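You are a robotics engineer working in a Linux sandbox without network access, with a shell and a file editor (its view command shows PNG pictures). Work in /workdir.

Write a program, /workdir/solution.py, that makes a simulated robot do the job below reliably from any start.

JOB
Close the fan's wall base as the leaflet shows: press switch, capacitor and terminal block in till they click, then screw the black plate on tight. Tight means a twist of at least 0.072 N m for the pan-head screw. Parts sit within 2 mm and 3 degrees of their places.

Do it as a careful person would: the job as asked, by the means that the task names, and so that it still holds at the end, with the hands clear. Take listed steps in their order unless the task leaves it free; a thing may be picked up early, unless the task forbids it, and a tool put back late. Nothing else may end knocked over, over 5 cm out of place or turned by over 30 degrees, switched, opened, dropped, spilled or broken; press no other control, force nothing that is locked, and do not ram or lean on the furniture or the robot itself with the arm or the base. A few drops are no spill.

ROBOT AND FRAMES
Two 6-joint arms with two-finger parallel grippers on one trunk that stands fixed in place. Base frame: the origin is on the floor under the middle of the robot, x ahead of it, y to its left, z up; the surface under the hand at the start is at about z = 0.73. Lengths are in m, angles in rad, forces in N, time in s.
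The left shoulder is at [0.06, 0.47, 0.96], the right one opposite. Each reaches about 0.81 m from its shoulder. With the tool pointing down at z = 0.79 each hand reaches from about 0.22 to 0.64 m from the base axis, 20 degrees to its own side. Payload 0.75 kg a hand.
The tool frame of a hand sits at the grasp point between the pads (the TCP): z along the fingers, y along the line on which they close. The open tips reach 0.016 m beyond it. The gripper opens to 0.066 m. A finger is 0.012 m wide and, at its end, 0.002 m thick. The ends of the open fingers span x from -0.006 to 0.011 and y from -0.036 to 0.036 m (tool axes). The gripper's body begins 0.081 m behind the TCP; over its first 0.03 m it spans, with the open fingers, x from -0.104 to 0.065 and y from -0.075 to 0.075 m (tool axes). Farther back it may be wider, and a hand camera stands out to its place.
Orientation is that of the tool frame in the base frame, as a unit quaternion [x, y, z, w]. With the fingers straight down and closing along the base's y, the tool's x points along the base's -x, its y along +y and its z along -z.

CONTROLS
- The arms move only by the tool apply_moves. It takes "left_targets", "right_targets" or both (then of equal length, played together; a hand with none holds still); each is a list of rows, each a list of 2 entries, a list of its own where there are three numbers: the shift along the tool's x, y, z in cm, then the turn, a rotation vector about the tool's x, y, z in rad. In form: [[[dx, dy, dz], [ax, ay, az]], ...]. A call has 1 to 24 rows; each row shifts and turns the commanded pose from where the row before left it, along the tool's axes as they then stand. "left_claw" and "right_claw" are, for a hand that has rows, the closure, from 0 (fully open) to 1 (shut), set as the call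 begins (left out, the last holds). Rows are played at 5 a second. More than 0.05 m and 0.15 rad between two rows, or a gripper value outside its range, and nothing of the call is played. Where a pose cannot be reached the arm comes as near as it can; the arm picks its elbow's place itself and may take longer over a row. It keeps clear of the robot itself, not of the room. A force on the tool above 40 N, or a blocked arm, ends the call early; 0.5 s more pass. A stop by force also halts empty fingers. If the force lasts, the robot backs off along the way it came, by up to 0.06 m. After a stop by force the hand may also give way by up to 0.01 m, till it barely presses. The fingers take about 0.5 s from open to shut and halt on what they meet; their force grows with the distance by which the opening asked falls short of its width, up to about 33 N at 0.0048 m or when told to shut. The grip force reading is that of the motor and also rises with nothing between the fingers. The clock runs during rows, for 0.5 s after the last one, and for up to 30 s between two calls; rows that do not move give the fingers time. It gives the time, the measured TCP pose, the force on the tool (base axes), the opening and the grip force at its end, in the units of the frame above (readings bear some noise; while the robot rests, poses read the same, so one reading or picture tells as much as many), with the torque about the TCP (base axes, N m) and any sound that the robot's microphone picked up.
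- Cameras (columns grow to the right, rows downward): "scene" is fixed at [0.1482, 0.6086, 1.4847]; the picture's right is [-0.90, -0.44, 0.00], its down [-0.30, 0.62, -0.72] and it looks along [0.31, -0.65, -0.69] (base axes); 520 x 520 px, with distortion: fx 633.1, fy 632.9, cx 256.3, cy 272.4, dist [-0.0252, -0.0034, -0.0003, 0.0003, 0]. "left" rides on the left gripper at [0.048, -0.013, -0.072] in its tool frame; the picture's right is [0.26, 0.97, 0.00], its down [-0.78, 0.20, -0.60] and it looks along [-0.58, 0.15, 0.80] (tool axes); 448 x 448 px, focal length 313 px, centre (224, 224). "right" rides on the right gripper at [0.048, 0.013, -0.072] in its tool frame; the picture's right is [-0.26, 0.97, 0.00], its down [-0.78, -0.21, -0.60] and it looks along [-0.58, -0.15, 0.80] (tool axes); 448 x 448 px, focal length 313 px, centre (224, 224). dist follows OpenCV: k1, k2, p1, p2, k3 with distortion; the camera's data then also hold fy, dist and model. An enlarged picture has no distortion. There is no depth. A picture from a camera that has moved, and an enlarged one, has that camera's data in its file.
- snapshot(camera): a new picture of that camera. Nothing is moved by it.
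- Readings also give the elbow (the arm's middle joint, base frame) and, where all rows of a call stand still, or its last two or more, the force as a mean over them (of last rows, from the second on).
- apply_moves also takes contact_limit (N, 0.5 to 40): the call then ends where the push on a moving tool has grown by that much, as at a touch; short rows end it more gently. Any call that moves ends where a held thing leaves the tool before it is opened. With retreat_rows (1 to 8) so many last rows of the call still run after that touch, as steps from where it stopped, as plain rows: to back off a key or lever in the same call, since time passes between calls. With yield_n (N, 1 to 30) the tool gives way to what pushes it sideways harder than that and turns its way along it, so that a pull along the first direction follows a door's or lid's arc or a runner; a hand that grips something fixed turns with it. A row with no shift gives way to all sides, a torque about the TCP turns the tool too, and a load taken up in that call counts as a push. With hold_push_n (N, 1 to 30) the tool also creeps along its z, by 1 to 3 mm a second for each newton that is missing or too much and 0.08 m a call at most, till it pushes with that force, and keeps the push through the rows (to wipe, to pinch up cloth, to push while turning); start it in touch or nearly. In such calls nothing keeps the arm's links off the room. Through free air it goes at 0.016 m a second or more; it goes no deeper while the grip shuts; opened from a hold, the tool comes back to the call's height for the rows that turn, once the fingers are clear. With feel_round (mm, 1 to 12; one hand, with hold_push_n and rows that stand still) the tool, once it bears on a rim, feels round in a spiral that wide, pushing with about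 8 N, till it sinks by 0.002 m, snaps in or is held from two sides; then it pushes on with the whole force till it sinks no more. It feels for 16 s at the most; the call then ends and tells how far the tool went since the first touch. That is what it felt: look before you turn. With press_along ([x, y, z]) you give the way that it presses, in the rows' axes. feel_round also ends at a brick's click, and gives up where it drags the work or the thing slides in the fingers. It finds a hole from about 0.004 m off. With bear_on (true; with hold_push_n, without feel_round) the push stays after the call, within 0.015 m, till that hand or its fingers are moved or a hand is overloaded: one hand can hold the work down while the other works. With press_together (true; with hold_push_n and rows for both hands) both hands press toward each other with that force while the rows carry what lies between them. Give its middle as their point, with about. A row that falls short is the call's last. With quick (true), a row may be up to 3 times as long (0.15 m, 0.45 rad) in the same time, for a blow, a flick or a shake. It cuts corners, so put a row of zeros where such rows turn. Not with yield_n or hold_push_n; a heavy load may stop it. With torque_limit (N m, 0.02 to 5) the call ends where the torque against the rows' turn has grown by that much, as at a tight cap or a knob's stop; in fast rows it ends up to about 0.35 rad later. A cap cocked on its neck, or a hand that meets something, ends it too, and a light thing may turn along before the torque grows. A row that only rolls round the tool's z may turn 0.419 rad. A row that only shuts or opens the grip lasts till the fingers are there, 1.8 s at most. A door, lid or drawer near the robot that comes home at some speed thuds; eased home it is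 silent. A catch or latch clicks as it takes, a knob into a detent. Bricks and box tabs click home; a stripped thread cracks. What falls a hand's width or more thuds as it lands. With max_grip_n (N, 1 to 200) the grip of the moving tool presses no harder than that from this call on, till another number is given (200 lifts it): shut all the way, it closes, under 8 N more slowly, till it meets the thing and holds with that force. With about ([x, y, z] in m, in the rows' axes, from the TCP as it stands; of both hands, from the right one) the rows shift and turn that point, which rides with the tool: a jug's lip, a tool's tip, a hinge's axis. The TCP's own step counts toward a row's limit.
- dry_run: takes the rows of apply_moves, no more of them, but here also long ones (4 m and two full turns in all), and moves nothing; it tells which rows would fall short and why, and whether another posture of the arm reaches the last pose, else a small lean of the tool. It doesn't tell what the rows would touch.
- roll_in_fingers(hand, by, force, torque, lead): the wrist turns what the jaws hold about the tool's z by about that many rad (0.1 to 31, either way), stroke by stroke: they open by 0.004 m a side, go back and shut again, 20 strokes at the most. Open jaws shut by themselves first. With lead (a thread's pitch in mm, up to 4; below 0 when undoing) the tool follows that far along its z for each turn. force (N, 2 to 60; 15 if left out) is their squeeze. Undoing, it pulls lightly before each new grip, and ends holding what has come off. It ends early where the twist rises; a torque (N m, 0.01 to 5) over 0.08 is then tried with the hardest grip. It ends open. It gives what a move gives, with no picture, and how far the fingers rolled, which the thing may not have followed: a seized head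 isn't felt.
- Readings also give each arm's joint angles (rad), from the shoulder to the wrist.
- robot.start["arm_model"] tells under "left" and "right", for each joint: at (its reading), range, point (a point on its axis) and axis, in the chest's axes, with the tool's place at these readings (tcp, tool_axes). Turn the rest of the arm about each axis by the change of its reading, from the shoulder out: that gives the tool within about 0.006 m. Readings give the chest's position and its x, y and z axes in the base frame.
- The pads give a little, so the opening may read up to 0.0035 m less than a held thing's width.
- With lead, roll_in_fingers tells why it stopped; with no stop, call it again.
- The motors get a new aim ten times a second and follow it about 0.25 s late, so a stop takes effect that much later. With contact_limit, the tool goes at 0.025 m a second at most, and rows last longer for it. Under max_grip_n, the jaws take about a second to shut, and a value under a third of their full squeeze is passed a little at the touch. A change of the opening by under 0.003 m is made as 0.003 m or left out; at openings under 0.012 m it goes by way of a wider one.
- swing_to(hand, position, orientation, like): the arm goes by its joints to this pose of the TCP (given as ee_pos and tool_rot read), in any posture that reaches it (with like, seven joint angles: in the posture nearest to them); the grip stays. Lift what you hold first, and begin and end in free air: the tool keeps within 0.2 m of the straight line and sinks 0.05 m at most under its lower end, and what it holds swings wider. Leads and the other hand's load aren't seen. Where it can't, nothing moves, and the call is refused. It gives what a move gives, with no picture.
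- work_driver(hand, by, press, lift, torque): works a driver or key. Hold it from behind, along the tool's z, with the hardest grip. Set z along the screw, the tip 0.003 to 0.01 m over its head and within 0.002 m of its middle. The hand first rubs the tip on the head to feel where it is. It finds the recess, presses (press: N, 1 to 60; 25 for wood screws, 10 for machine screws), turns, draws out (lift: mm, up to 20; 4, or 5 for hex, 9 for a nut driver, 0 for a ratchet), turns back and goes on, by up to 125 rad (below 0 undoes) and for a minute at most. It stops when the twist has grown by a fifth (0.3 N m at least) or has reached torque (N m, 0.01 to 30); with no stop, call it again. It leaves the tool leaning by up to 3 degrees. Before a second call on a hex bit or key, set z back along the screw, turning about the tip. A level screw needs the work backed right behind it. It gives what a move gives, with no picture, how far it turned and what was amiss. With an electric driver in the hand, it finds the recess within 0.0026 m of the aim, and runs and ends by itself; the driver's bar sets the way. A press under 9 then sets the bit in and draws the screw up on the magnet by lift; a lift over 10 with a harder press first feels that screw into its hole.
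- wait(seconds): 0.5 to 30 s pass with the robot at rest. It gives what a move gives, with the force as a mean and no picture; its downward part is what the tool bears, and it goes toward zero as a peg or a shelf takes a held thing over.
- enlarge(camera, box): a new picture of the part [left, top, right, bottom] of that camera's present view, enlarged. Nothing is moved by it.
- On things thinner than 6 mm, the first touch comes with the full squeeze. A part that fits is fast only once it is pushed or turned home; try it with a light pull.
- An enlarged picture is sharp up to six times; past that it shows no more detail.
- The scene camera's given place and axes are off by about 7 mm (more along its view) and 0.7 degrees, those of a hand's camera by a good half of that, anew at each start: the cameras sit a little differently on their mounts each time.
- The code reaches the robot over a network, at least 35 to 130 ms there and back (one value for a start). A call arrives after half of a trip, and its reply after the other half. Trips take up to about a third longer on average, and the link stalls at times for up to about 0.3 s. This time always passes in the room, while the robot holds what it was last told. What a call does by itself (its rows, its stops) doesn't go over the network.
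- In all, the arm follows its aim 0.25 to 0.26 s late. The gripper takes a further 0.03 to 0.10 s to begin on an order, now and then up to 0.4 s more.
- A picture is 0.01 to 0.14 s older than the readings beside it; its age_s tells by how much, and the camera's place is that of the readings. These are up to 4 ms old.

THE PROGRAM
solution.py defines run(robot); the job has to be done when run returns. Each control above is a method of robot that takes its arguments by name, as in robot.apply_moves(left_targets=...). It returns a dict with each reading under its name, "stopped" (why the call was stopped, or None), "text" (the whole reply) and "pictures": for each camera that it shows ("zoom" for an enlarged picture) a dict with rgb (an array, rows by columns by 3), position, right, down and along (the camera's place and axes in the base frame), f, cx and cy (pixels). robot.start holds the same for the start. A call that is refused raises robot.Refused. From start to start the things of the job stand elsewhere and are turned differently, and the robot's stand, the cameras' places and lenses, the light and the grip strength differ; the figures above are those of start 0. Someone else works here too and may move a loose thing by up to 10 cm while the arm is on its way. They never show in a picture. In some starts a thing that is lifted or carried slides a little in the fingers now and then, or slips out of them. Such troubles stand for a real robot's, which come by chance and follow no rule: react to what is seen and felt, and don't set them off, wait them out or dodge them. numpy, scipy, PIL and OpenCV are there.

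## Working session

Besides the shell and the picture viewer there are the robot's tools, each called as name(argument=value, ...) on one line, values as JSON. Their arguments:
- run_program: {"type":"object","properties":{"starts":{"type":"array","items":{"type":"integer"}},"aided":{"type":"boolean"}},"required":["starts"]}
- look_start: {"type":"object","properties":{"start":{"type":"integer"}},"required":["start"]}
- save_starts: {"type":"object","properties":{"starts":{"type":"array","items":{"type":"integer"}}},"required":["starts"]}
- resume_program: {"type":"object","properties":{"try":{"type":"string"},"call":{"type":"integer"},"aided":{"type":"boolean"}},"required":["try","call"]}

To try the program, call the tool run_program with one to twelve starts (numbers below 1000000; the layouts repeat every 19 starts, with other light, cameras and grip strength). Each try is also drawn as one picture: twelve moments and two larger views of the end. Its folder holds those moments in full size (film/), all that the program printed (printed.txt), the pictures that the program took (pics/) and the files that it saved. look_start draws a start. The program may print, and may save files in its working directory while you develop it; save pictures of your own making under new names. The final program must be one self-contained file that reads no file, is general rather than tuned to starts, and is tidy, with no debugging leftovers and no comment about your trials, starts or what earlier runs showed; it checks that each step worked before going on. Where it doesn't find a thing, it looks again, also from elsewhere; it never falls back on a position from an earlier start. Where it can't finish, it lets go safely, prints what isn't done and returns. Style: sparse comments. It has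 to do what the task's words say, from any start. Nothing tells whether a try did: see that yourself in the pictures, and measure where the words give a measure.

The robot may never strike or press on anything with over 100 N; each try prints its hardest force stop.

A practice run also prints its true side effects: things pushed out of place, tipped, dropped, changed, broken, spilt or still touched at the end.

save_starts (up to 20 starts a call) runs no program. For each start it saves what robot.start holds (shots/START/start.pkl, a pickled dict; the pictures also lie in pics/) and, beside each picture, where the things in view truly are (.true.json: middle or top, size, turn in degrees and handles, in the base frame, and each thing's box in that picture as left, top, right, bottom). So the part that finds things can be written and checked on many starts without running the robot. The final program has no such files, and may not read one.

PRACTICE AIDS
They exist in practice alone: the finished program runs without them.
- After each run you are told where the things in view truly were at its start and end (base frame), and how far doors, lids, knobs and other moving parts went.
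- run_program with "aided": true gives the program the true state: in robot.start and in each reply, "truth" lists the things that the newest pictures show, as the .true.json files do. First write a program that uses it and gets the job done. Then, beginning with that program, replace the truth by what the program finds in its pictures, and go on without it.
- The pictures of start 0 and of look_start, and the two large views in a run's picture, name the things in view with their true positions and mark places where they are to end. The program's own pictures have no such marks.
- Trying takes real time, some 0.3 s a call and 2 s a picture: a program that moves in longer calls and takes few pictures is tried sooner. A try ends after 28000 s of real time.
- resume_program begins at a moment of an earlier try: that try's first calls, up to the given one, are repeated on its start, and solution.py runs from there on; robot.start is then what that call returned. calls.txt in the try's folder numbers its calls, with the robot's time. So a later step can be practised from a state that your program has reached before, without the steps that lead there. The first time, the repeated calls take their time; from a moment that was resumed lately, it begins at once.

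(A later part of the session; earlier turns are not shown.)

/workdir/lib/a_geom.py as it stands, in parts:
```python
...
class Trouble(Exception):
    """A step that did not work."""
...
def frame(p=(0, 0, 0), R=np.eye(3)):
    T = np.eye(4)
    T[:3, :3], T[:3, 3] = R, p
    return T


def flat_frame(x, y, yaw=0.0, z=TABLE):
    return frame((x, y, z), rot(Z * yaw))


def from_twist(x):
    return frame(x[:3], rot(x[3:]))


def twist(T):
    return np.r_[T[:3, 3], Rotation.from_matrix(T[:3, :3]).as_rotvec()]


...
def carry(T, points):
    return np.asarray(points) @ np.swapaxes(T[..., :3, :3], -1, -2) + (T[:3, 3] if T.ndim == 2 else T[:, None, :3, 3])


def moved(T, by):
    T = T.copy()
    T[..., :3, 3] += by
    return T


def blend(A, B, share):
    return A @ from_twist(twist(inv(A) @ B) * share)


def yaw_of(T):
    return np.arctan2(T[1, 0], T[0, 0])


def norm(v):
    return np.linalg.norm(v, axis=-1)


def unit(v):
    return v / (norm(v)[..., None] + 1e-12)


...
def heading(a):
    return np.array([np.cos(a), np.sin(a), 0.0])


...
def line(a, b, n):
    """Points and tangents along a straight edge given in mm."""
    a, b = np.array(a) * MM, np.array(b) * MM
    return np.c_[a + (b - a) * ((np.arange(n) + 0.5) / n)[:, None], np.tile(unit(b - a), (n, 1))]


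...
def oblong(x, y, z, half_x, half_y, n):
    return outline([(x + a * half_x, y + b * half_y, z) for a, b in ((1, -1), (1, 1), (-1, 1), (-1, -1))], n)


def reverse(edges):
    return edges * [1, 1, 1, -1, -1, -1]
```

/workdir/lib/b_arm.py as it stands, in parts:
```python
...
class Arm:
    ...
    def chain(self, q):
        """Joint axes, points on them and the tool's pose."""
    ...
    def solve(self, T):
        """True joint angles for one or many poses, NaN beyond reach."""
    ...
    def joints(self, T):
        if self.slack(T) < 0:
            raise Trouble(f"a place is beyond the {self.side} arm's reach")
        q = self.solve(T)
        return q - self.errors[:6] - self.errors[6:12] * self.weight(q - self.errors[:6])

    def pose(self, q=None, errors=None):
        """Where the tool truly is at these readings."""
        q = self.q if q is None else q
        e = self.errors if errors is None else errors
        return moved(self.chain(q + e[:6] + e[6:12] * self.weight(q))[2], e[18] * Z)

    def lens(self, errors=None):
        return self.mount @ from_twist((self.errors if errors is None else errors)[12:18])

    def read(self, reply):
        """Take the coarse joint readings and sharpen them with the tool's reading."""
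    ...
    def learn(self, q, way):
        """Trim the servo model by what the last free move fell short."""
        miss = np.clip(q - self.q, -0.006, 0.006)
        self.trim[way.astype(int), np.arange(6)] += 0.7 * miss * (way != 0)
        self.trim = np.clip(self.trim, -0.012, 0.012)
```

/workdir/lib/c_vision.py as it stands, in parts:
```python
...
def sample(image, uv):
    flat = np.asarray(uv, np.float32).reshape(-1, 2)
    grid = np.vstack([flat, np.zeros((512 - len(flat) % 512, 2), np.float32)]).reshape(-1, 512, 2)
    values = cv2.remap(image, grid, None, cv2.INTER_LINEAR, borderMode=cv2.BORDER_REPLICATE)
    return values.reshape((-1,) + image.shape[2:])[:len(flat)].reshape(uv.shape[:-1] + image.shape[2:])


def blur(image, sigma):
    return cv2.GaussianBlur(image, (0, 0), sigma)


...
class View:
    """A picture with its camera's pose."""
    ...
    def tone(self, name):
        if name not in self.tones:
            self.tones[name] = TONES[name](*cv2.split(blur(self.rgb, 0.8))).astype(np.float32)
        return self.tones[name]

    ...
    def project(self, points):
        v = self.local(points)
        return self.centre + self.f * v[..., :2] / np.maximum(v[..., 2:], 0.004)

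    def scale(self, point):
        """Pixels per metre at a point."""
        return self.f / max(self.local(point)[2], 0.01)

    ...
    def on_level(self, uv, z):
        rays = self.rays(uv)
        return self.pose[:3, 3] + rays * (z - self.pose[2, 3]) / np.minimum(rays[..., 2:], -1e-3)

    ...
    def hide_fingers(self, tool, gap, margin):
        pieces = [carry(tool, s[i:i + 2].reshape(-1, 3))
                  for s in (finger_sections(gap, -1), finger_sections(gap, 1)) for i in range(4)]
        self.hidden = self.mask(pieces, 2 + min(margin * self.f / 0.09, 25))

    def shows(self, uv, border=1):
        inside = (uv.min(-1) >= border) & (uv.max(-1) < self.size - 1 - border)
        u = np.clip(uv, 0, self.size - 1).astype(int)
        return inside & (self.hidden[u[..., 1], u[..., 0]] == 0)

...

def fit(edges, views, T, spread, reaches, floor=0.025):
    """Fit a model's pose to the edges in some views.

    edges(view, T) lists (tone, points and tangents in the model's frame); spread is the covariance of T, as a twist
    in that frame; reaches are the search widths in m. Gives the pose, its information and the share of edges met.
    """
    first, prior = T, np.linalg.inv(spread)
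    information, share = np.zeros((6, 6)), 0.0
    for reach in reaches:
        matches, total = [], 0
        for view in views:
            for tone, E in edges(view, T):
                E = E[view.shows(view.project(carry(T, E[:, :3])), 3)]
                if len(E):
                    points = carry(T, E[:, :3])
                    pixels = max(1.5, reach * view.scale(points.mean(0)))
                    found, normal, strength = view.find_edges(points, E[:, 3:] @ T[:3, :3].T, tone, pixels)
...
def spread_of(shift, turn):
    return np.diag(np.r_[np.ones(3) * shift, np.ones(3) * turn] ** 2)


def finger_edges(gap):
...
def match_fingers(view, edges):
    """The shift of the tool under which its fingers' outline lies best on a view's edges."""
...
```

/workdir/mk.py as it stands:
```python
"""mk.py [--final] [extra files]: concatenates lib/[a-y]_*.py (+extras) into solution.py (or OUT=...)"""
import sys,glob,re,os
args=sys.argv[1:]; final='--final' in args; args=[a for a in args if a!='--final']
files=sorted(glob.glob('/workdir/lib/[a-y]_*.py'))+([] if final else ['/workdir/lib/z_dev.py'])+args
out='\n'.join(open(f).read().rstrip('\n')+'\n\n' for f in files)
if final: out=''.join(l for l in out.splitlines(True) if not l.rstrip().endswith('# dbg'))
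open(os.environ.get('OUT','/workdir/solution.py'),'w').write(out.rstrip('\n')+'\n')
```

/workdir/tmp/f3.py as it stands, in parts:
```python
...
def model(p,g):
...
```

View /workdir/tmp/b.png

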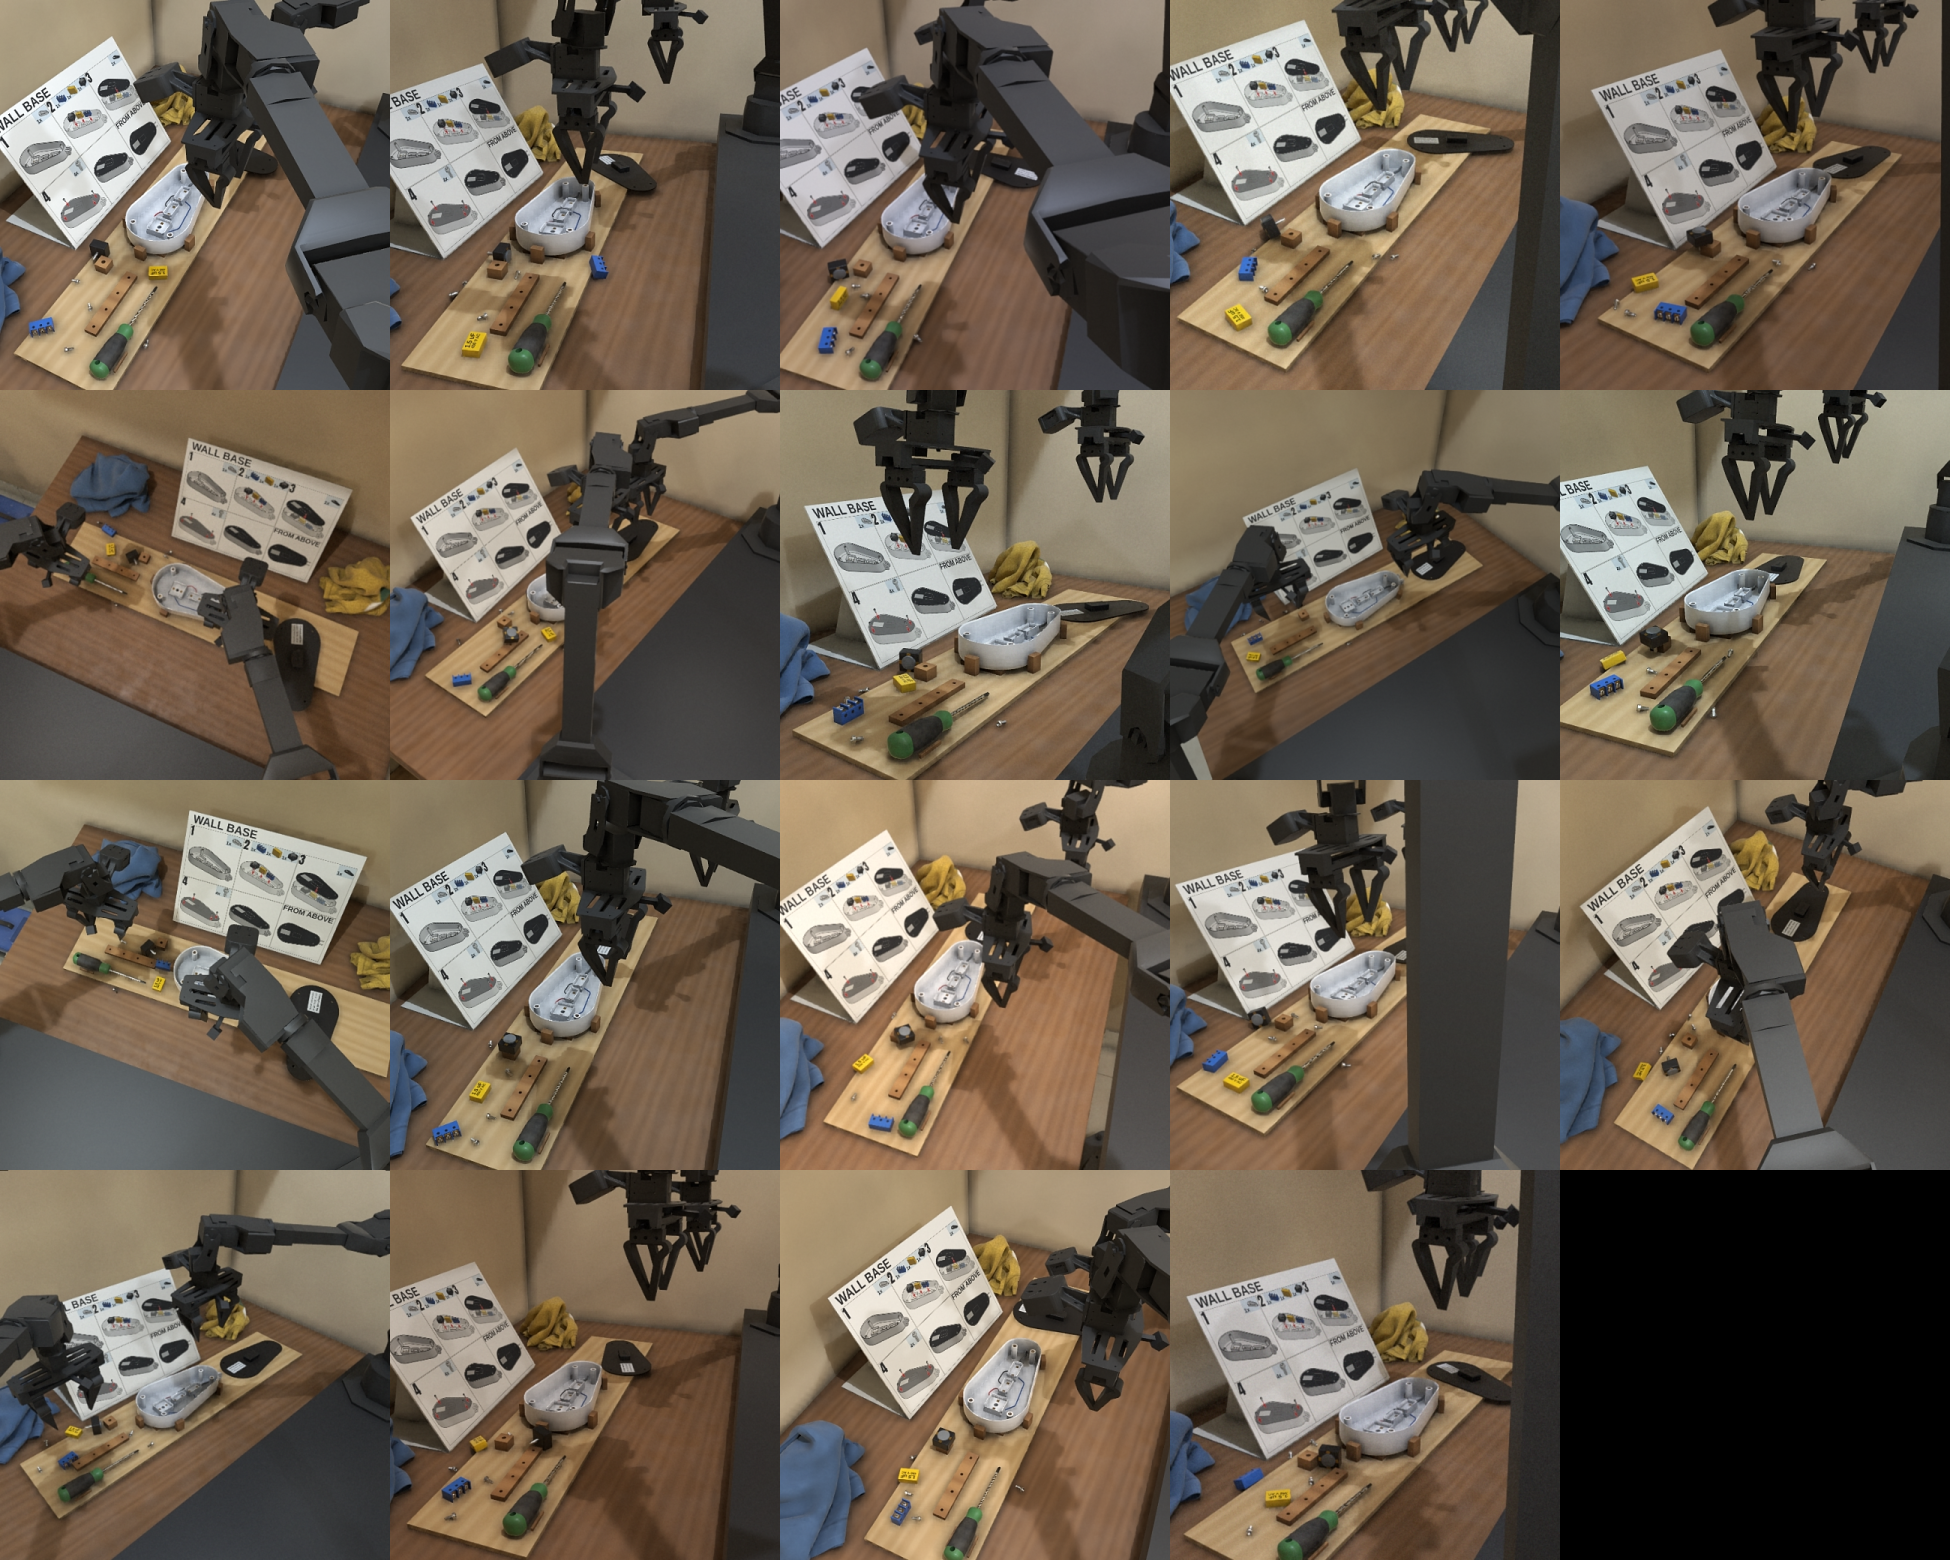

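```bash
cd /workdir; cat >> lib/c_vision.py <<'E'

def silhouette(view, T, solids, spacing=5):
    """Outline edges of a union of convex solids, in the model's frame."""
    hulls = []
    for corners in solids:
        uv = view.project(carry(T, corners))
        order = cv2.convexHull(uv.astype(np.float32), clockwise=True, returnPoints=False)[:, 0]
        hulls.append((corners[order], uv[order]))
    edges = []
    for i, (corners, uv) in enumerate(hulls):
        run = np.r_[0, np.cumsum(norm(np.roll(uv, -1, 0) - uv))]
        at = np.arange(spacing / 2, min(run[-1], 4000), spacing)
        k = np.searchsorted(run, at) - 1
        side = (np.roll(corners, -1, 0) - corners)[k]
        points = corners[k] + side * ((at - run[k]) / (run[k + 1] - run[k]))[:, None]
        seen, keep = view.project(carry(T, points)), np.ones(len(at), bool)
        for _, other in hulls[:i] + hulls[i + 1:]:
            along = unit(np.roll(other, -1, 0) - other)
            keep &= ((seen[:, None] - other) * np.c_[along[:, 1], -along[:, 0]]).sum(-1).min(1) < -1
        edges.append(np.c_[points, unit(side)][keep])
    return np.vstack(edges)


def overhead(view, centre, half, pitch):
    """Pixels of a view under a level square grid: rows run along y, columns along x."""
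    steps = np.arange(-half, half + pitch / 2, pitch)
    points = np.stack(np.broadcast_arrays(steps[None], steps[:, None], 0.0), -1) + centre
    return points, view.project(points)


def match_level(view, solids, tone, poses, top, window, pitch=2 * MM):
    """Slide each pose level through a window; gives the one whose outline lies best on edges, and its score."""
    best, half, n = (0.0, poses[0]), window + 0.17, int(window / pitch)
    for z in {round(T[2, 3], 4) for T in poses}:
        centre = np.r_[poses[0][:2, 3], z + top]
        points, uv = overhead(view, centre, half, pitch)
        image = blur(sample(view.tone(tone), uv), 1.2)
        seen = cv2.erode(view.shows(uv).astype(np.uint8), np.ones((5, 5)))
        slope = np.stack(np.gradient(image)[::-1], -1) * seen[..., None]
        slope /= norm(slope)[..., None] + 0.04
        for T in (T for T in poses if round(T[2, 3], 4) == z):
            E = silhouette(view, T, solids, 8 * MM * view.scale(centre))
            a, b = (view.on_level(view.project(carry(T, E[:, :3] + k * E[:, 3:])), centre[2]) for k in (0, MM))
            cells = np.clip(np.round((a - points[0, 0])[:, :2] / pitch), n, len(image) - n - 1).astype(int)
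            inward = unit(np.cross(Z, b - a))[:, :2].astype(np.float32)
            score = sum(slope[v - n:v + n + 1, u - n:u + n + 1] @ w for (u, v), w in zip(cells, inward)) / len(E)
            v, u = np.unravel_index(score.argmax(), score.shape)
            if score.max() > best[0]:
                best = score.max(), moved(T, np.array([u - n, v - n, 0]) * pitch)
    return best[1], best[0]
E
python - <<'E'
import re
p='/workdir/lib/c_vision.py'; t=open(p).read()
t=t.replace("def fit(edges, views, T, spread, reaches, floor=0.025):","def fit(edges, views, T, spread, reaches, guess=None, floor=0.025):")
t=t.replace("    first, prior = T, np.linalg.inv(spread)\n","    first, prior = T, np.linalg.inv(spread)\n    T = T if guess is None else guess\n")
open(p,'w').write(t)
E
cat > lib/d_things.py <<'E'
# The things of the job. The housing's frame lies on the table under the middle of its rim, y toward the wide end.

RIM, BOSS_TOP, SEAT_FLOOR = 62, 57, 23.2
BOSSES = ((-43, 92), (43, 92), (-22, -98), (22, -98))


def pear(inset, z, n=1):
    """Edges along the housing's outline, inset by some mm."""
    wide, narrow = np.array([0, 60.5, z]), np.array([0, -84.5, z])
    slant = np.arcsin(24 / 145)
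    right, left, R, r = heading(-slant), heading(np.pi + slant), 68 - inset, 44 - inset
    return np.vstack([arc(wide, R, 30 * n, -slant, np.pi + slant), line(wide + R * left, narrow + r * left, 18 * n),
                      arc(narrow, r, 18 * n, np.pi + slant, 2 * np.pi - slant),
                      line(narrow + r * right, wide + R * right, 18 * n)])


SHELL = np.vstack([pear(0, RIM)[:, :3], pear(2, 19)[:, :3]])


def open_housing_edges():
    edges = [pear(0, RIM, 2), reverse(pear(3, RIM, 2))]
    for x, y in BOSSES:
        edges += [arc(np.array([x, y, BOSS_TOP]), 6.5, 16), reverse(arc(np.array([x, y, BOSS_TOP]), 4, 14))]
    for y, offset in ((60, 11.6), (5, 12.8), (-51, 15.4)):
        edges += [reverse(oblong(0, y + side * offset, SEAT_FLOOR, 3, 3, 2)) for side in (-1, 1)]
    return np.vstack(edges)

E
cat > lib/f_rig.py <<'E'
# The robot: moving, looking, and calibrating both arms on the housing

ARM_SPREAD = np.r_[0.025, 0.02, 0.03, 0.05, 0.035, 0.07, 0, 0.001, 0.001, 0.004, 0.004, 0.01,
                   np.full(3, 0.2 * MM), np.full(3, 0.002), 1.5 * MM]
JITTER = np.repeat([0.4 * MM, 0.002], 3)


class Shot:
    """The pictures that a hand's camera takes from one place."""

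    def __init__(self, robot, arm):
        self.robot, self.arm, self.q, self.gap = robot, arm, arm.q.copy(), arm.gap
        self.tool = arm.pose()
        self.views = []

    def add(self, picture):
        view = View(picture, self.tool @ self.arm.lens(), self.arm.white)
        view.hide_fingers(self.tool, self.gap, 0.7 * MM)
        self.views.append(view)
        return view

    def whole(self):
        return self.add(self.robot.snapshot(camera=self.arm.side)["pictures"][self.arm.side])

    def zoom(self, point, radius):
        v = carry(inv(self.tool @ self.arm.lens()), point)
        f = self.robot.start["pictures"][self.arm.side]["f"] / max(v[2], 0.02)
        half = int(np.clip(radius * f, 38, 224))
        left, top = (int(c) for c in np.clip(224 + f * v[:2] - half, 0, 448 - 2 * half))
        reply = self.robot.enlarge(camera=self.arm.side, box=[left, top, left + 2 * half, top + 2 * half])
        return self.add(reply["pictures"]["zoom"])

    def place(self, tool):
        self.tool = tool
        for view in self.views:
            view.pose = tool @ self.arm.lens()


class Rig:
    def __init__(self, robot):
        self.robot = robot
        self.left, self.right = self.arms = Arm("left", robot.start), Arm("right", robot.start)
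        self.housing = flat_frame(0.5, -0.1)
        self.doubt = np.diag(np.r_[ARM_SPREAD, ARM_SPREAD, 0.1, 0.1, 0.2] ** 2)
        self.heard = ""

    def other(self, arm):
        return self.right if arm is self.left else self.left

    def take(self, reply):
        for arm in self.arms:
            arm.read(reply)
        self.heard += reply["text"]
        return reply

    def swing(self, arm, command):
        T = arm.chain(command)[2]
        self.take(self.robot.swing_to(hand=arm.side, position=T[:3, 3].tolist(), like=np.insert(command, 2, 0).tolist(),
                                      orientation=Rotation.from_matrix(T[:3, :3]).as_quat().tolist()))
        arm.command = command

    def play(self, paths, gap=None, rest=0, **options):
        """Run the arms' commands through lists of joint vectors, all of one length."""
        rows = {arm: [] for arm in paths}
        for commands in zip(*paths.values()):
            steps = [twist(inv(arm.chain(arm.command)[2]) @ arm.chain(c)[2]) for arm, c in zip(paths, commands)]
            n = 1 + int(max(max(norm(s[:3]) / 0.04, norm(s[3:]) / 0.12) for s in steps))
            for arm, command in zip(paths, commands):
                poses = [arm.chain(c)[2] for c in np.linspace(arm.command, command, n + 1)]
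                rows[arm] += [(twist(inv(a) @ b).reshape(2, 3) * [[100], [1]]).tolist() for a, b in zip(poses, poses[1:])]
                arm.command = command
        for arm in paths:
            rows[arm] += [[[0, 0, 0], [0, 0, 0]]] * rest
            if gap is not None:
                options[arm.side + "_claw"] = float(np.clip(1 - gap / WIDEST, 0, 1))
        for i in range(0, len(rows[arm]), 24):
            reply = self.take(self.robot.apply_moves(**{a.side + "_targets": r[i:i + 24] for a, r in rows.items()}, **options))
            if reply["stopped"]:
                for arm in paths:
                    self.swing(arm, arm.aim(arm.q, np.zeros(6)))
                raise Trouble(f"a move was stopped: {reply['stopped']}")
        return reply

    @staticmethod
    def commands(arm, course):
        """Commands that lead an arm along a course of readings, and the way each joint goes last."""
        commands, way, mark = [], np.zeros(6), arm.q.copy()
        for q in course:
            going = abs(q - mark) > 0.0008
            way, mark = np.where(going, np.sign(q - mark), way), np.where(going, q, mark)
            commands.append(np.where(way != 0, arm.aim(q, way), arm.command))
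        return commands, way

    def follow(self, arm, course, free=True, **options):
        commands, way = self.commands(arm, course)
        reply = self.play({arm: commands}, **options)
        if free:
            arm.learn(course[-1], way)
        return reply

    def glide(self, arm, T, pace=20 * MM, **options):
        """Move the tool straight to a pose, at a pace per row."""
        here = arm.pose()
        step = twist(inv(here) @ T)
        n = 1 + int(max(norm(step[:3]) / pace, norm(step[3:]) / 0.1))
        return self.follow(arm, [arm.joints(blend(here, T, (i + 1) / n)) for i in range(n)], **options)

    def settle(self, arm, T, within=0.6 * MM, tries=6):
        """Correct the joints till the fingertips rest where they should."""
        for _ in range(tries):
            if norm(carry(arm.pose(), TIP) - carry(T, TIP)) < within:
                break
            self.follow(arm, [arm.joints(T)])

    def jaws(self, arm, gap, **options):
        return self.play({arm: [arm.command]}, gap=gap, rest=2, **options)

    def find_lens(self, arm, shots):
        """Place a hand's camera on its gripper by the outline of the fingers."""
        views = [View(picture, arm.mount) for picture, _ in shots]
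        edges = {view: [("dark", finger_edges(gap))] for view, (_, gap) in zip(views, shots)}
        guess = match_fingers(views[0], edges[views[0]][0][1])
        T, _, share = fit(lambda view, _: edges[view], views, np.eye(4), spread_of(3 * MM, 0.007),
                          np.array([2, 1.5, 1, 0.6, 0.4, 0.3]) * MM, guess)
        log("lens", arm.side, twist(T) * 1000, share)  # dbg
        if share > 0.55:
            arm.mount = inv(T) @ arm.mount
        return share > 0.55

    def register(self, shot, edges, search=False):
        """Fit the housing in a shot, and correct both its place and the arm's model. Tells whether it was seen."""
        arm = shot.arm
        own = np.r_[np.arange(19) + 19 * self.arms.index(arm), 38, 39, 40]
        doubt = np.diag(np.r_[np.zeros(41), JITTER ** 2])
        doubt[:41, :41] = self.doubt
        own = np.r_[own, 41:47]

        def housing(dx):
            return flat_frame(*(self.housing[:2, 3] + dx[19:21]), yaw_of(self.housing) + dx[21])

        def tool(dx):
            return arm.pose(shot.q, arm.errors + dx[:19]) @ from_twist(dx[22:])

        def sighted(dx):
            return inv(tool(dx) @ arm.lens(arm.errors + dx[:19])) @ housing(dx)

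        def slope(dx):
            J, base = np.zeros((6, 47)), inv(sighted(dx))
            J[:, own] = np.array([twist(base @ sighted(dx + d)) for d in np.eye(28) * 1e-4]).T / 1e-4
            return J

        change = np.zeros(47)
        shot.place(tool(change[own]))
        J = slope(change[own])
        spread = J @ doubt @ J.T
        unsure = np.sqrt(np.trace(spread[:2, :2]) + 0.01 * spread[5, 5])
        guess, reaches = None, [r * MM for r in (7, 4, 2.5, 1.5, 1, 0.7, 0.5) if r * MM < 3.5 * unsure + 1.5 * MM]
        if search or unsure > 4 * MM:
            turns = np.arange(-2.5, 2.6, 0.25 if spread[5, 5] > 0.01 else 0.5) * min(np.sqrt(spread[5, 5]), 0.15)
            lifts = np.arange(-2, 3) * min(np.sqrt(spread[2, 2]), 0.012)
            guess = self.housing
            for window in (min(3 * unsure + 0.01, 0.2), 0.012):
                poses = [flat_frame(*guess[:2, 3], yaw_of(self.housing) + a, TABLE + z) for a in turns for z in lifts]
                guess, _ = match_level(shot.views[0], [SHELL], "grey", poses, RIM * MM, window)
            guess = fit(lambda view, T: [("grey", silhouette(view, T, [SHELL]))], shot.views[:1], self.housing, spread,
                        np.array([7, 5, 3]) * MM, guess)[0]
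        T, information, share = fit(edges, shot.views, self.housing, spread, reaches, guess)
        seen = inv(shot.views[0].pose) @ T
        for _ in range(3):
            J = slope(change[own])
            spread = J @ doubt @ J.T
            surprise = twist(inv(sighted(change[own])) @ seen) + J @ change
            gain = doubt @ J.T @ np.linalg.inv(spread)
            change = gain @ surprise
        odd = np.sqrt(surprise @ np.linalg.solve(spread, surprise))
        log("register", arm.side, "unsure %.1f share %.2f odd %.1f" % (unsure / MM, share, odd), "jitter", change[41:] * 1000)  # dbg
        if share < 0.5 or odd > 7:
            return False
        left_over = np.linalg.inv(np.linalg.inv(spread) + information)
        self.doubt = (doubt - gain @ (spread - left_over) @ gain.T)[:41, :41]
        self.housing = housing(change[own])
        for k, each in enumerate(self.arms):
            each.errors = each.errors + change[19 * k:19 * k + 19]
        shot.place(self.housing @ inv(seen) @ inv(arm.lens()))
        return True

E
cat > lib/z_dev.py <<'E'
import os, pickle, sys, time
np.set_printoptions(suppress=True, linewidth=200, precision=2)
LOGF = [None]
def log(*a):
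    print(*[round(float(x), 3) if isinstance(x, (float, np.floating)) else x for x in a], file=LOGF[0] or sys.stdout, flush=True)
def overlay(view, points=(), k=1.5, im=None, col=(255, 0, 0)):
    if im is None: im = cv2.resize(np.clip(view.rgb, 0, 255).astype(np.uint8), None, fx=k, fy=k, interpolation=cv2.INTER_CUBIC)
    if len(points):
        for u, v in (view.project(points) + .5) * k - .5:
            if 0 <= u < im.shape[1] - 1 and 0 <= v < im.shape[0] - 1: im[int(round(v)), int(round(u))] = col
    return im
def sheet(name, ims, cols=4):
    ims = list(ims)
    while len(ims) % cols: ims.append(ims[0] * 0)
    cv2.imwrite(name, np.vstack([np.hstack(ims[i:i + cols]) for i in range(0, len(ims), cols)])[..., ::-1])
E
cat > tmp/t1.py <<'E'
import os; os.system('OUT=/workdir/tmp/S.py python /workdir/mk.py')
from S import *
class R: pass
for st in (1,7):
    L=pickle.load(open(f'/workdir/runs/006_start{st}/log.pkl','rb')); r=R(); r.start=pickle.load(open(f'/workdir/shots/{st}/start.pkl','rb'))
    rig=Rig(r); E=open_housing_edges(); ims=[]
    for a in rig.arms: rig.find_lens(a,[(r.start['pictures'][a.side],a.gap)])
    t=time.time()
    for i,e in enumerate(L):
        a=rig.left if e['hand']=='left' else rig.right; a.read(e['read']); s=Shot(r,a); s.add(e['pic'])
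        for z in e['zooms'][:1]: s.add(z)
        ok=rig.register(s,lambda v,T:[('light',E)])
        if not ok or i in (0,17): ims.append(overlay(s.views[0],carry(rig.housing,E[:,:3]),1))
    print(time.time()-t,rig.housing[:2,3]*1000,yaw_of(rig.housing)/DEG)
    for a in rig.arms: print(a.errors*1000)
    print(np.sqrt(np.diag(rig.doubt))*1000)
sheet('/workdir/tmp/a.png',ims)
E
cd tmp && python t1.py | cut -c1-190
```

```text
lens left [ 5.05  1.29 -3.79  3.4   4.6   2.89] 1.0
lens right [ 3.79 -2.73 -2.53 -3.72  0.29  4.09] 0.922
register right unsure 146.5 share 0.77 odd 1.0 jitter [ 0.    0.   -0.   -0.02 -0.02 -0.02]
register right unsure 5.6 share 0.68 odd 1.8 jitter [-0.05 -0.05 -0.05 -0.98  0.39  0.48]
register right unsure 1.0 share 0.62 odd 1.5 jitter [ 0.08 -0.18  0.13 -1.55  0.12 -0.2 ]
register right unsure 1.0 share 0.64 odd 1.3 jitter [-0.13 -0.3   0.15  0.68  0.06  0.99]
register right unsure 1.0 share 0.68 odd 2.5 jitter [ 0.25 -0.32  0.11 -0.99 -1.25  1.83]
register right unsure 1.7 share 0.66 odd 1.7 jitter [-0.2  -0.29  0.   -0.75 -0.44  0.67]
register right unsure 1.0 share 0.66 odd 1.6 jitter [-0.14 -0.37  0.04 -1.04 -0.35  1.29]
register right unsure 1.0 share 0.55 odd 1.6 jitter [-0.11 -0.22 -0.23 -0.37 -0.39  2.18]
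register right unsure 0.9 share 0.55 odd 2.5 jitter [-0.12 -0.49  0.11 -3.01 -0.44  1.35]
register right unsure 0.9 share 0.66 odd 1.5 jitter [-0.05 -0.43  0.04 -1.1  -0.62  0.74]
register right unsure 0.9 share 0.57 odd 1.3 jitter [-0.09 -0.11 -0.19 -0.05 -0.13  2.12]
register right unsure 0.8 share 0.50 odd 3.0 jitter [-0.13 -0.46 -0.25 -4.28  0.01  0.53]
register right unsure 1.0 share 0.52 odd 2.7 jitter [-0.63 -0.05 -0.15 -1.83  1.58  0.9 ]
register right unsure 0.9 share 0.49 odd 2.2 jitter [-0.63  0.01 -0.36 -1.31  0.92 -0.29]
register right unsure 0.9 share 0.52 odd 2.0 jitter [-0.53  0.11 -0.14 -1.37  1.19  0.36]
register right unsure 1.0 share 0.54 odd 3.3 jitter [-0.39  0.51  0.34 -1.39  3.82 -0.11]
register right unsure 0.9 share 0.56 odd 3.5 jitter [ 0.42  0.74 -0.24  0.8   3.38  0.5 ]
register right unsure 1.0 share 0.65 odd 1.9 jitter [-0.15 -0.16 -0.39  1.47  0.07  1.07]
register right unsure 1.5 share 0.63 odd 1.9 jitter [ 0.41  0.15 -0.21  0.56 -0.5  -1.01]
register right unsure 0.9 share 0.62 odd 1.3 jitter [ 0.36  0.15 -0.16  0.81  0.05 -0.04]
register right unsure 0.9 share 0.61 odd 1.9 jitter [ 0.26  0.58 -0.21  0.77  0.15  0.06]
register right unsure 0.9 share 0.79 odd 0.8 jitter [-0.15  0.03 -0.01  0.4  -1.08 -0.16]
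register left unsure 35.4 share 0.62 odd 2.0 jitter [-0.    0.02  0.01  0.21  0.04 -0.06]
register left unsure 1.3 share 0.59 odd 4.2 jitter [-0.01 -0.8  -0.02 -0.45 -0.23 -0.23]
register left unsure 1.4 share 0.52 odd 3.7 jitter [-0.04 -0.82 -0.09 -1.86  2.82 -0.43]
register left unsure 1.5 share 0.45 odd 3.3 jitter [-0.69 -0.21 -0.1   1.95  1.16  0.85]
register left unsure 1.4 share 0.48 odd 3.7 jitter [-0.77 -0.36 -0.3   1.94  1.12  1.07]
register left unsure 1.5 share 0.50 odd 2.9 jitter [-0.56 -0.16 -0.36  1.63  0.08  0.34]
register left unsure 1.6 share 0.51 odd 3.0 jitter [-0.45 -0.1  -0.41  1.36 -0.15  1.26]
register left unsure 1.3 share 0.60 odd 1.6 jitter [-0.24  0.09  0.2   0.85 -1.    0.24]
register left unsure 1.1 share 0.62 odd 1.4 jitter [-0.15 -0.02  0.34 -0.25 -0.61  0.62]
register left unsure 1.1 share 0.61 odd 1.8 jitter [ 0.09 -0.25  0.49  0.18  0.58 -0.48]
register left unsure 1.0 share 0.61 odd 2.3 jitter [ 0.09  0.14 -0.55 -1.23  0.08 -2.14]
register left unsure 0.9 share 0.65 odd 1.3 jitter [ 0.16  0.13 -0.37 -0.62 -0.51 -0.66]
2.7482612133026123 [461.65 -45.75] -0.46446767290100477
[ 16.28   3.17  -8.32 -17.15 -11.98  84.15   0.    -0.47   0.65   1.13  -0.27   0.09  -0.16   0.36   0.26  -1.62  -1.2    0.05  -1.9 ]
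[-14.3   -6.4    2.51  24.07  22.05 -86.11   0.    -0.05   0.1    0.23  -2.93  10.9    0.23   0.56   0.35   1.81   2.2   -0.14  -1.53]
[1.12 6.19 4.89 1.04 1.8  2.95 0.   0.49 0.96 3.09 3.52 9.19 0.15 0.15 0.19 0.78 1.33 1.63 1.   1.26 4.65 3.74 0.83 0.74 2.82 0.   0.35 0.88 3.06 2.57 7.86 0.14 0.13 0.18 0.55 1.25 1.55 0.68
 0.65 1.49]
lens left [ 2.62 -0.36 -2.11  2.91  2.61 -0.31] 0.984
lens right [-0.21  2.38  0.22  2.52  1.14 -1.13] 0.766
register right unsure 146.5 share 0.74 odd 0.9 jitter [-0.    0.    0.    0.01  0.06  0.01]
register right unsure 5.4 share 0.65 odd 1.7 jitter [-0.06 -0.02 -0.09 -0.59  0.52  1.1 ]
register right unsure 1.0 share 0.60 odd 1.9 jitter [ 0.39 -0.1  -0.   -0.91  0.87  0.89]
register right unsure 1.1 share 0.57 odd 1.9 jitter [-0.27 -0.34  0.27  1.42 -0.05  0.77]
register right unsure 1.0 share 0.66 odd 3.0 jitter [ 0.13 -0.39  0.29 -0.79 -1.43  2.52]
register right unsure 1.7 share 0.64 odd 2.2 jitter [-0.27 -0.29  0.07 -1.11 -0.54  0.37]
register right unsure 1.0 share 0.64 odd 2.3 jitter [ 0.   -0.56  0.03 -1.91 -0.59  0.46]
register right unsure 1.0 share 0.53 odd 1.9 jitter [-0.11 -0.26 -0.05 -0.32 -0.4   2.98]
register right unsure 0.9 share 0.51 odd 2.2 jitter [ 0.02 -0.28 -0.32  0.92 -0.44  3.04]
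register right unsure 0.9 share 0.60 odd 1.6 jitter [-0.12 -0.28 -0.17 -2.   -0.59  0.56]
register right unsure 0.9 share 0.57 odd 1.3 jitter [-0.18 -0.08 -0.12 -0.34 -1.1   1.83]
register right unsure 0.8 share 0.46 odd 1.7 jitter [-0.12 -0.14 -0.36  0.53 -1.35  1.99]
register right unsure 1.1 share 0.51 odd 3.6 jitter [-0.8  -0.01 -0.25 -1.58  2.51  0.83]
register right unsure 0.9 share 0.45 odd 3.2 jitter [-0.84 -0.04 -0.25 -2.43  1.28  1.06]
register right unsure 0.9 share 0.52 odd 2.1 jitter [-0.44  0.16  0.   -0.66  2.41  0.39]
register right unsure 1.0 share 0.54 odd 3.7 jitter [-0.49  0.5   0.36 -1.35  4.54  0.61]
register right unsure 0.9 share 0.56 odd 3.9 jitter [ 0.51  0.7  -0.29  1.35  3.97  0.58]
register right unsure 1.0 share 0.62 odd 2.1 jitter [-0.08 -0.13 -0.34  2.04 -0.95  2.04]
register right unsure 1.5 share 0.67 odd 2.4 jitter [ 0.5   0.1  -0.32 -0.02 -0.44  0.15]
register right unsure 0.9 share 0.64 odd 1.7 jitter [ 0.39  0.3  -0.27  0.37 -0.34 -0.43]
register right unsure 0.9 share 0.58 odd 2.0 jitter [ 0.46  0.35 -0.33  1.58  0.51  0.29]
register right unsure 0.9 share 0.74 odd 1.3 jitter [-0.28  0.08  0.01 -0.19 -1.82  0.09]
register left unsure 35.2 share 0.65 odd 2.3 jitter [-0.    0.02  0.01  0.26  0.    0.01]
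register left unsure 1.3 share 0.56 odd 3.5 jitter [-0.56 -0.44  0.07  0.45 -0.14  0.92]
register left unsure 1.4 share 0.56 odd 5.0 jitter [-0.53 -0.49  0.28 -3.55  1.08 -0.65]
register left unsure 1.5 share 0.50 odd 2.6 jitter [-0.54 -0.26 -0.1  -0.1   0.94  1.36]
register left unsure 1.4 share 0.54 odd 2.6 jitter [-0.65 -0.2   0.05 -0.28  1.53  0.75]
register left unsure 1.1 share 0.54 odd 1.7 jitter [-0.37 -0.18 -0.23 -0.04  0.79 -0.06]
register left unsure 0.9 share 0.56 odd 2.1 jitter [-0.57 -0.3   0.01  0.59  0.04  0.24]
register left unsure 1.2 share 0.58 odd 2.4 jitter [-0.66 -0.26  0.08  0.47  0.29 -0.53]
register left unsure 1.0 share 0.62 odd 2.1 jitter [-0.66  0.    0.06  0.58 -0.08 -0.02]
register left unsure 1.1 share 0.62 odd 2.0 jitter [-0.47  0.18  0.19 -0.18  1.24 -1.24]
register left unsure 1.0 share 0.62 odd 1.0 jitter [-0.15 -0.12 -0.18  0.69 -0.16  0.42]
register left unsure 0.9 share 0.66 odd 0.9 jitter [-0.12 -0.24 -0.16  0.35 -0.08 -0.38]
2.9050464630126953 [463.72 -42.09] -0.17288544263579644
[ 19.34   5.76  -1.74 -55.95  -9.95 -12.46   0.    -0.26  -0.14  -1.9    0.84  -1.85   0.02   0.7    0.41   0.38  -1.23  -1.    -0.7 ]
[-11.85  -3.41  -5.44  40.44   9.22  -5.67   0.    -0.2   -0.04  -0.38  -2.71  13.53   0.49   0.49   0.33  -0.23   2.04  -1.35  -2.32]
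[1.11 6.04 4.75 0.93 1.75 2.92 0.   0.48 0.96 3.03 3.46 9.17 0.15 0.15 0.18 0.73 1.3  1.61 0.98 1.2  4.67 3.77 0.87 0.74 2.82 0.   0.35 0.88 3.07 2.58 7.88 0.14 0.13 0.18 0.55 1.24 1.55 0.69
 0.63 1.49]
```

```bash
cd /workdir; cat > tmp/t2.py <<'E'
from S import *
import S
S.log=lambda *a:None
class R: pass
st=1
L=pickle.load(open(f'/workdir/runs/006_start{st}/log.pkl','rb')); r=R(); r.start=pickle.load(open(f'/workdir/shots/{st}/start.pkl','rb'))
rig=Rig(r); E=open_housing_edges(); ims=[]
for a in rig.arms: rig.find_lens(a,[(r.start['pictures'][a.side],a.gap)])
G=np.vstack([oblong(0,60,33,17.5,17.5,40),oblong(0,5,33,7.5,18.5,40),oblong(0,-51,33,8.5,20.5,40),oblong(0,60,23.2,17.5,17.5,40),oblong(0,5,23.2,7.5,18.5,40),oblong(0,-51,23.2,8.5,20.5,40)])
for i,e in enumerate(L):
    a=rig.left if e['hand']=='left' else rig.right; a.read(e['read']); s=Shot(r,a); s.add(e['pic'])
    for z in e['zooms']: s.add(z)
    ok=rig.register(s,lambda v,T:[('light',E)])
    if i in (0,6,12,22):
        for v in s.views[1:3]:
            im=overlay(v,carry(rig.housing,E[:,:3]),2); ims.append(overlay(v,carry(rig.housing,G[:,:3]),2,im,(0,0,255)))
sheet('/workdir/tmp/a.png',[ims[i] for i in (0,1,4,5)],2)
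E
cd tmp; python t2.py
```

```text
(no output)
```

View /workdir/tmp/a.png

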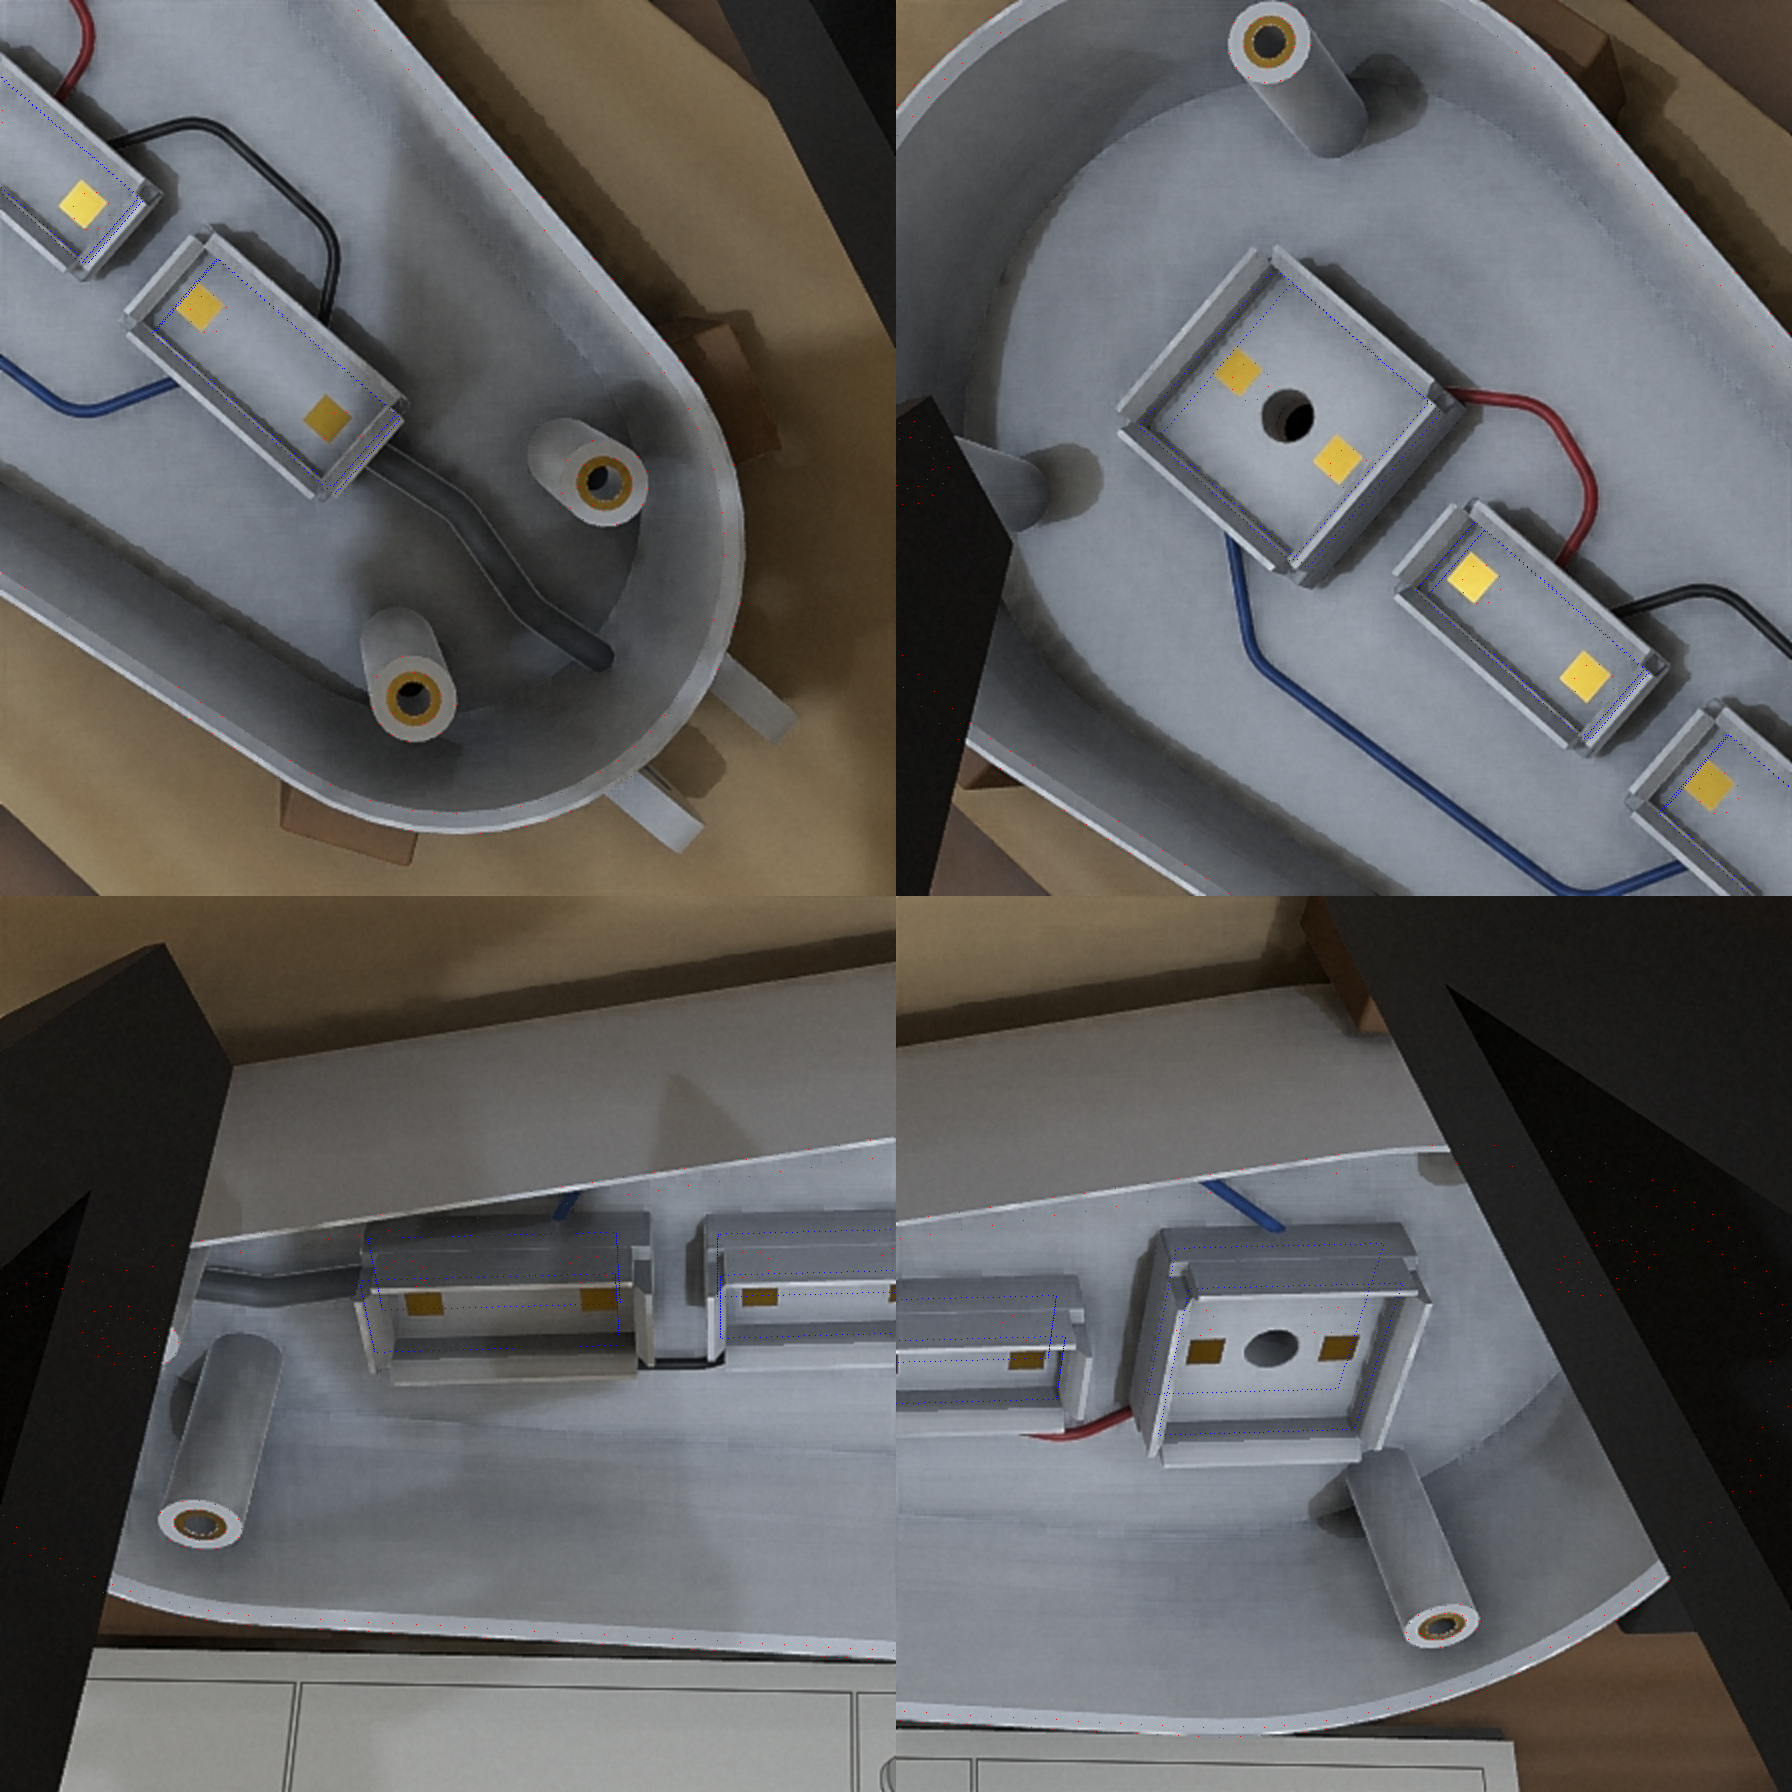

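```bash
cd /workdir; python - <<'E'
import sys; sys.path.insert(0,'src')
import pickle
par,V=pickle.load(open('tmp/ba.pkl','rb'))
print(dict(zip('r2 y2 t bx1 by1 bx2 by2 bz br rr sy cy ty pz ps pc pt pw hr'.split(),(par*1000).round(2).tolist())))
E
```

```text
{'r2': 44.07, 'y2': -69.48, 't': 3.41, 'bx1': 42.96, 'by1': 106.47, 'bx2': 21.97, 'by2': -83.15, 'bz': 57.05, 'br': 6.53, 'rr': 4.01, 'sy': 74.27, 'cy': 19.47, 'ty': -36.19, 'pz': 23.34, 'ps': 11.62, 'pc': 12.74, 'pt': 15.36, 'pw': 2.95, 'hr': 3.19}
```

```bash
cd /workdir; python - <<'E'
p='lib/z_dev.py'; t=open(p).read()
t=t.replace("im[int(round(v)), int(round(u))] = col","cv2.circle(im, (int(u * 8), int(v * 8)), 9, col, -1, cv2.LINE_AA, 3)")
open(p,'w').write(t)
E
OUT=tmp/S.py python mk.py; cd tmp; sed -i 's/ims.append(overlay(v,carry(rig.housing,G\[:,:3\]),2,im,(0,0,255)))/ims.append(im)/; s/for i in (0,1,4,5)/for i in (0,1)/' t2.py; python t2.py
```

```text
(no output)
```

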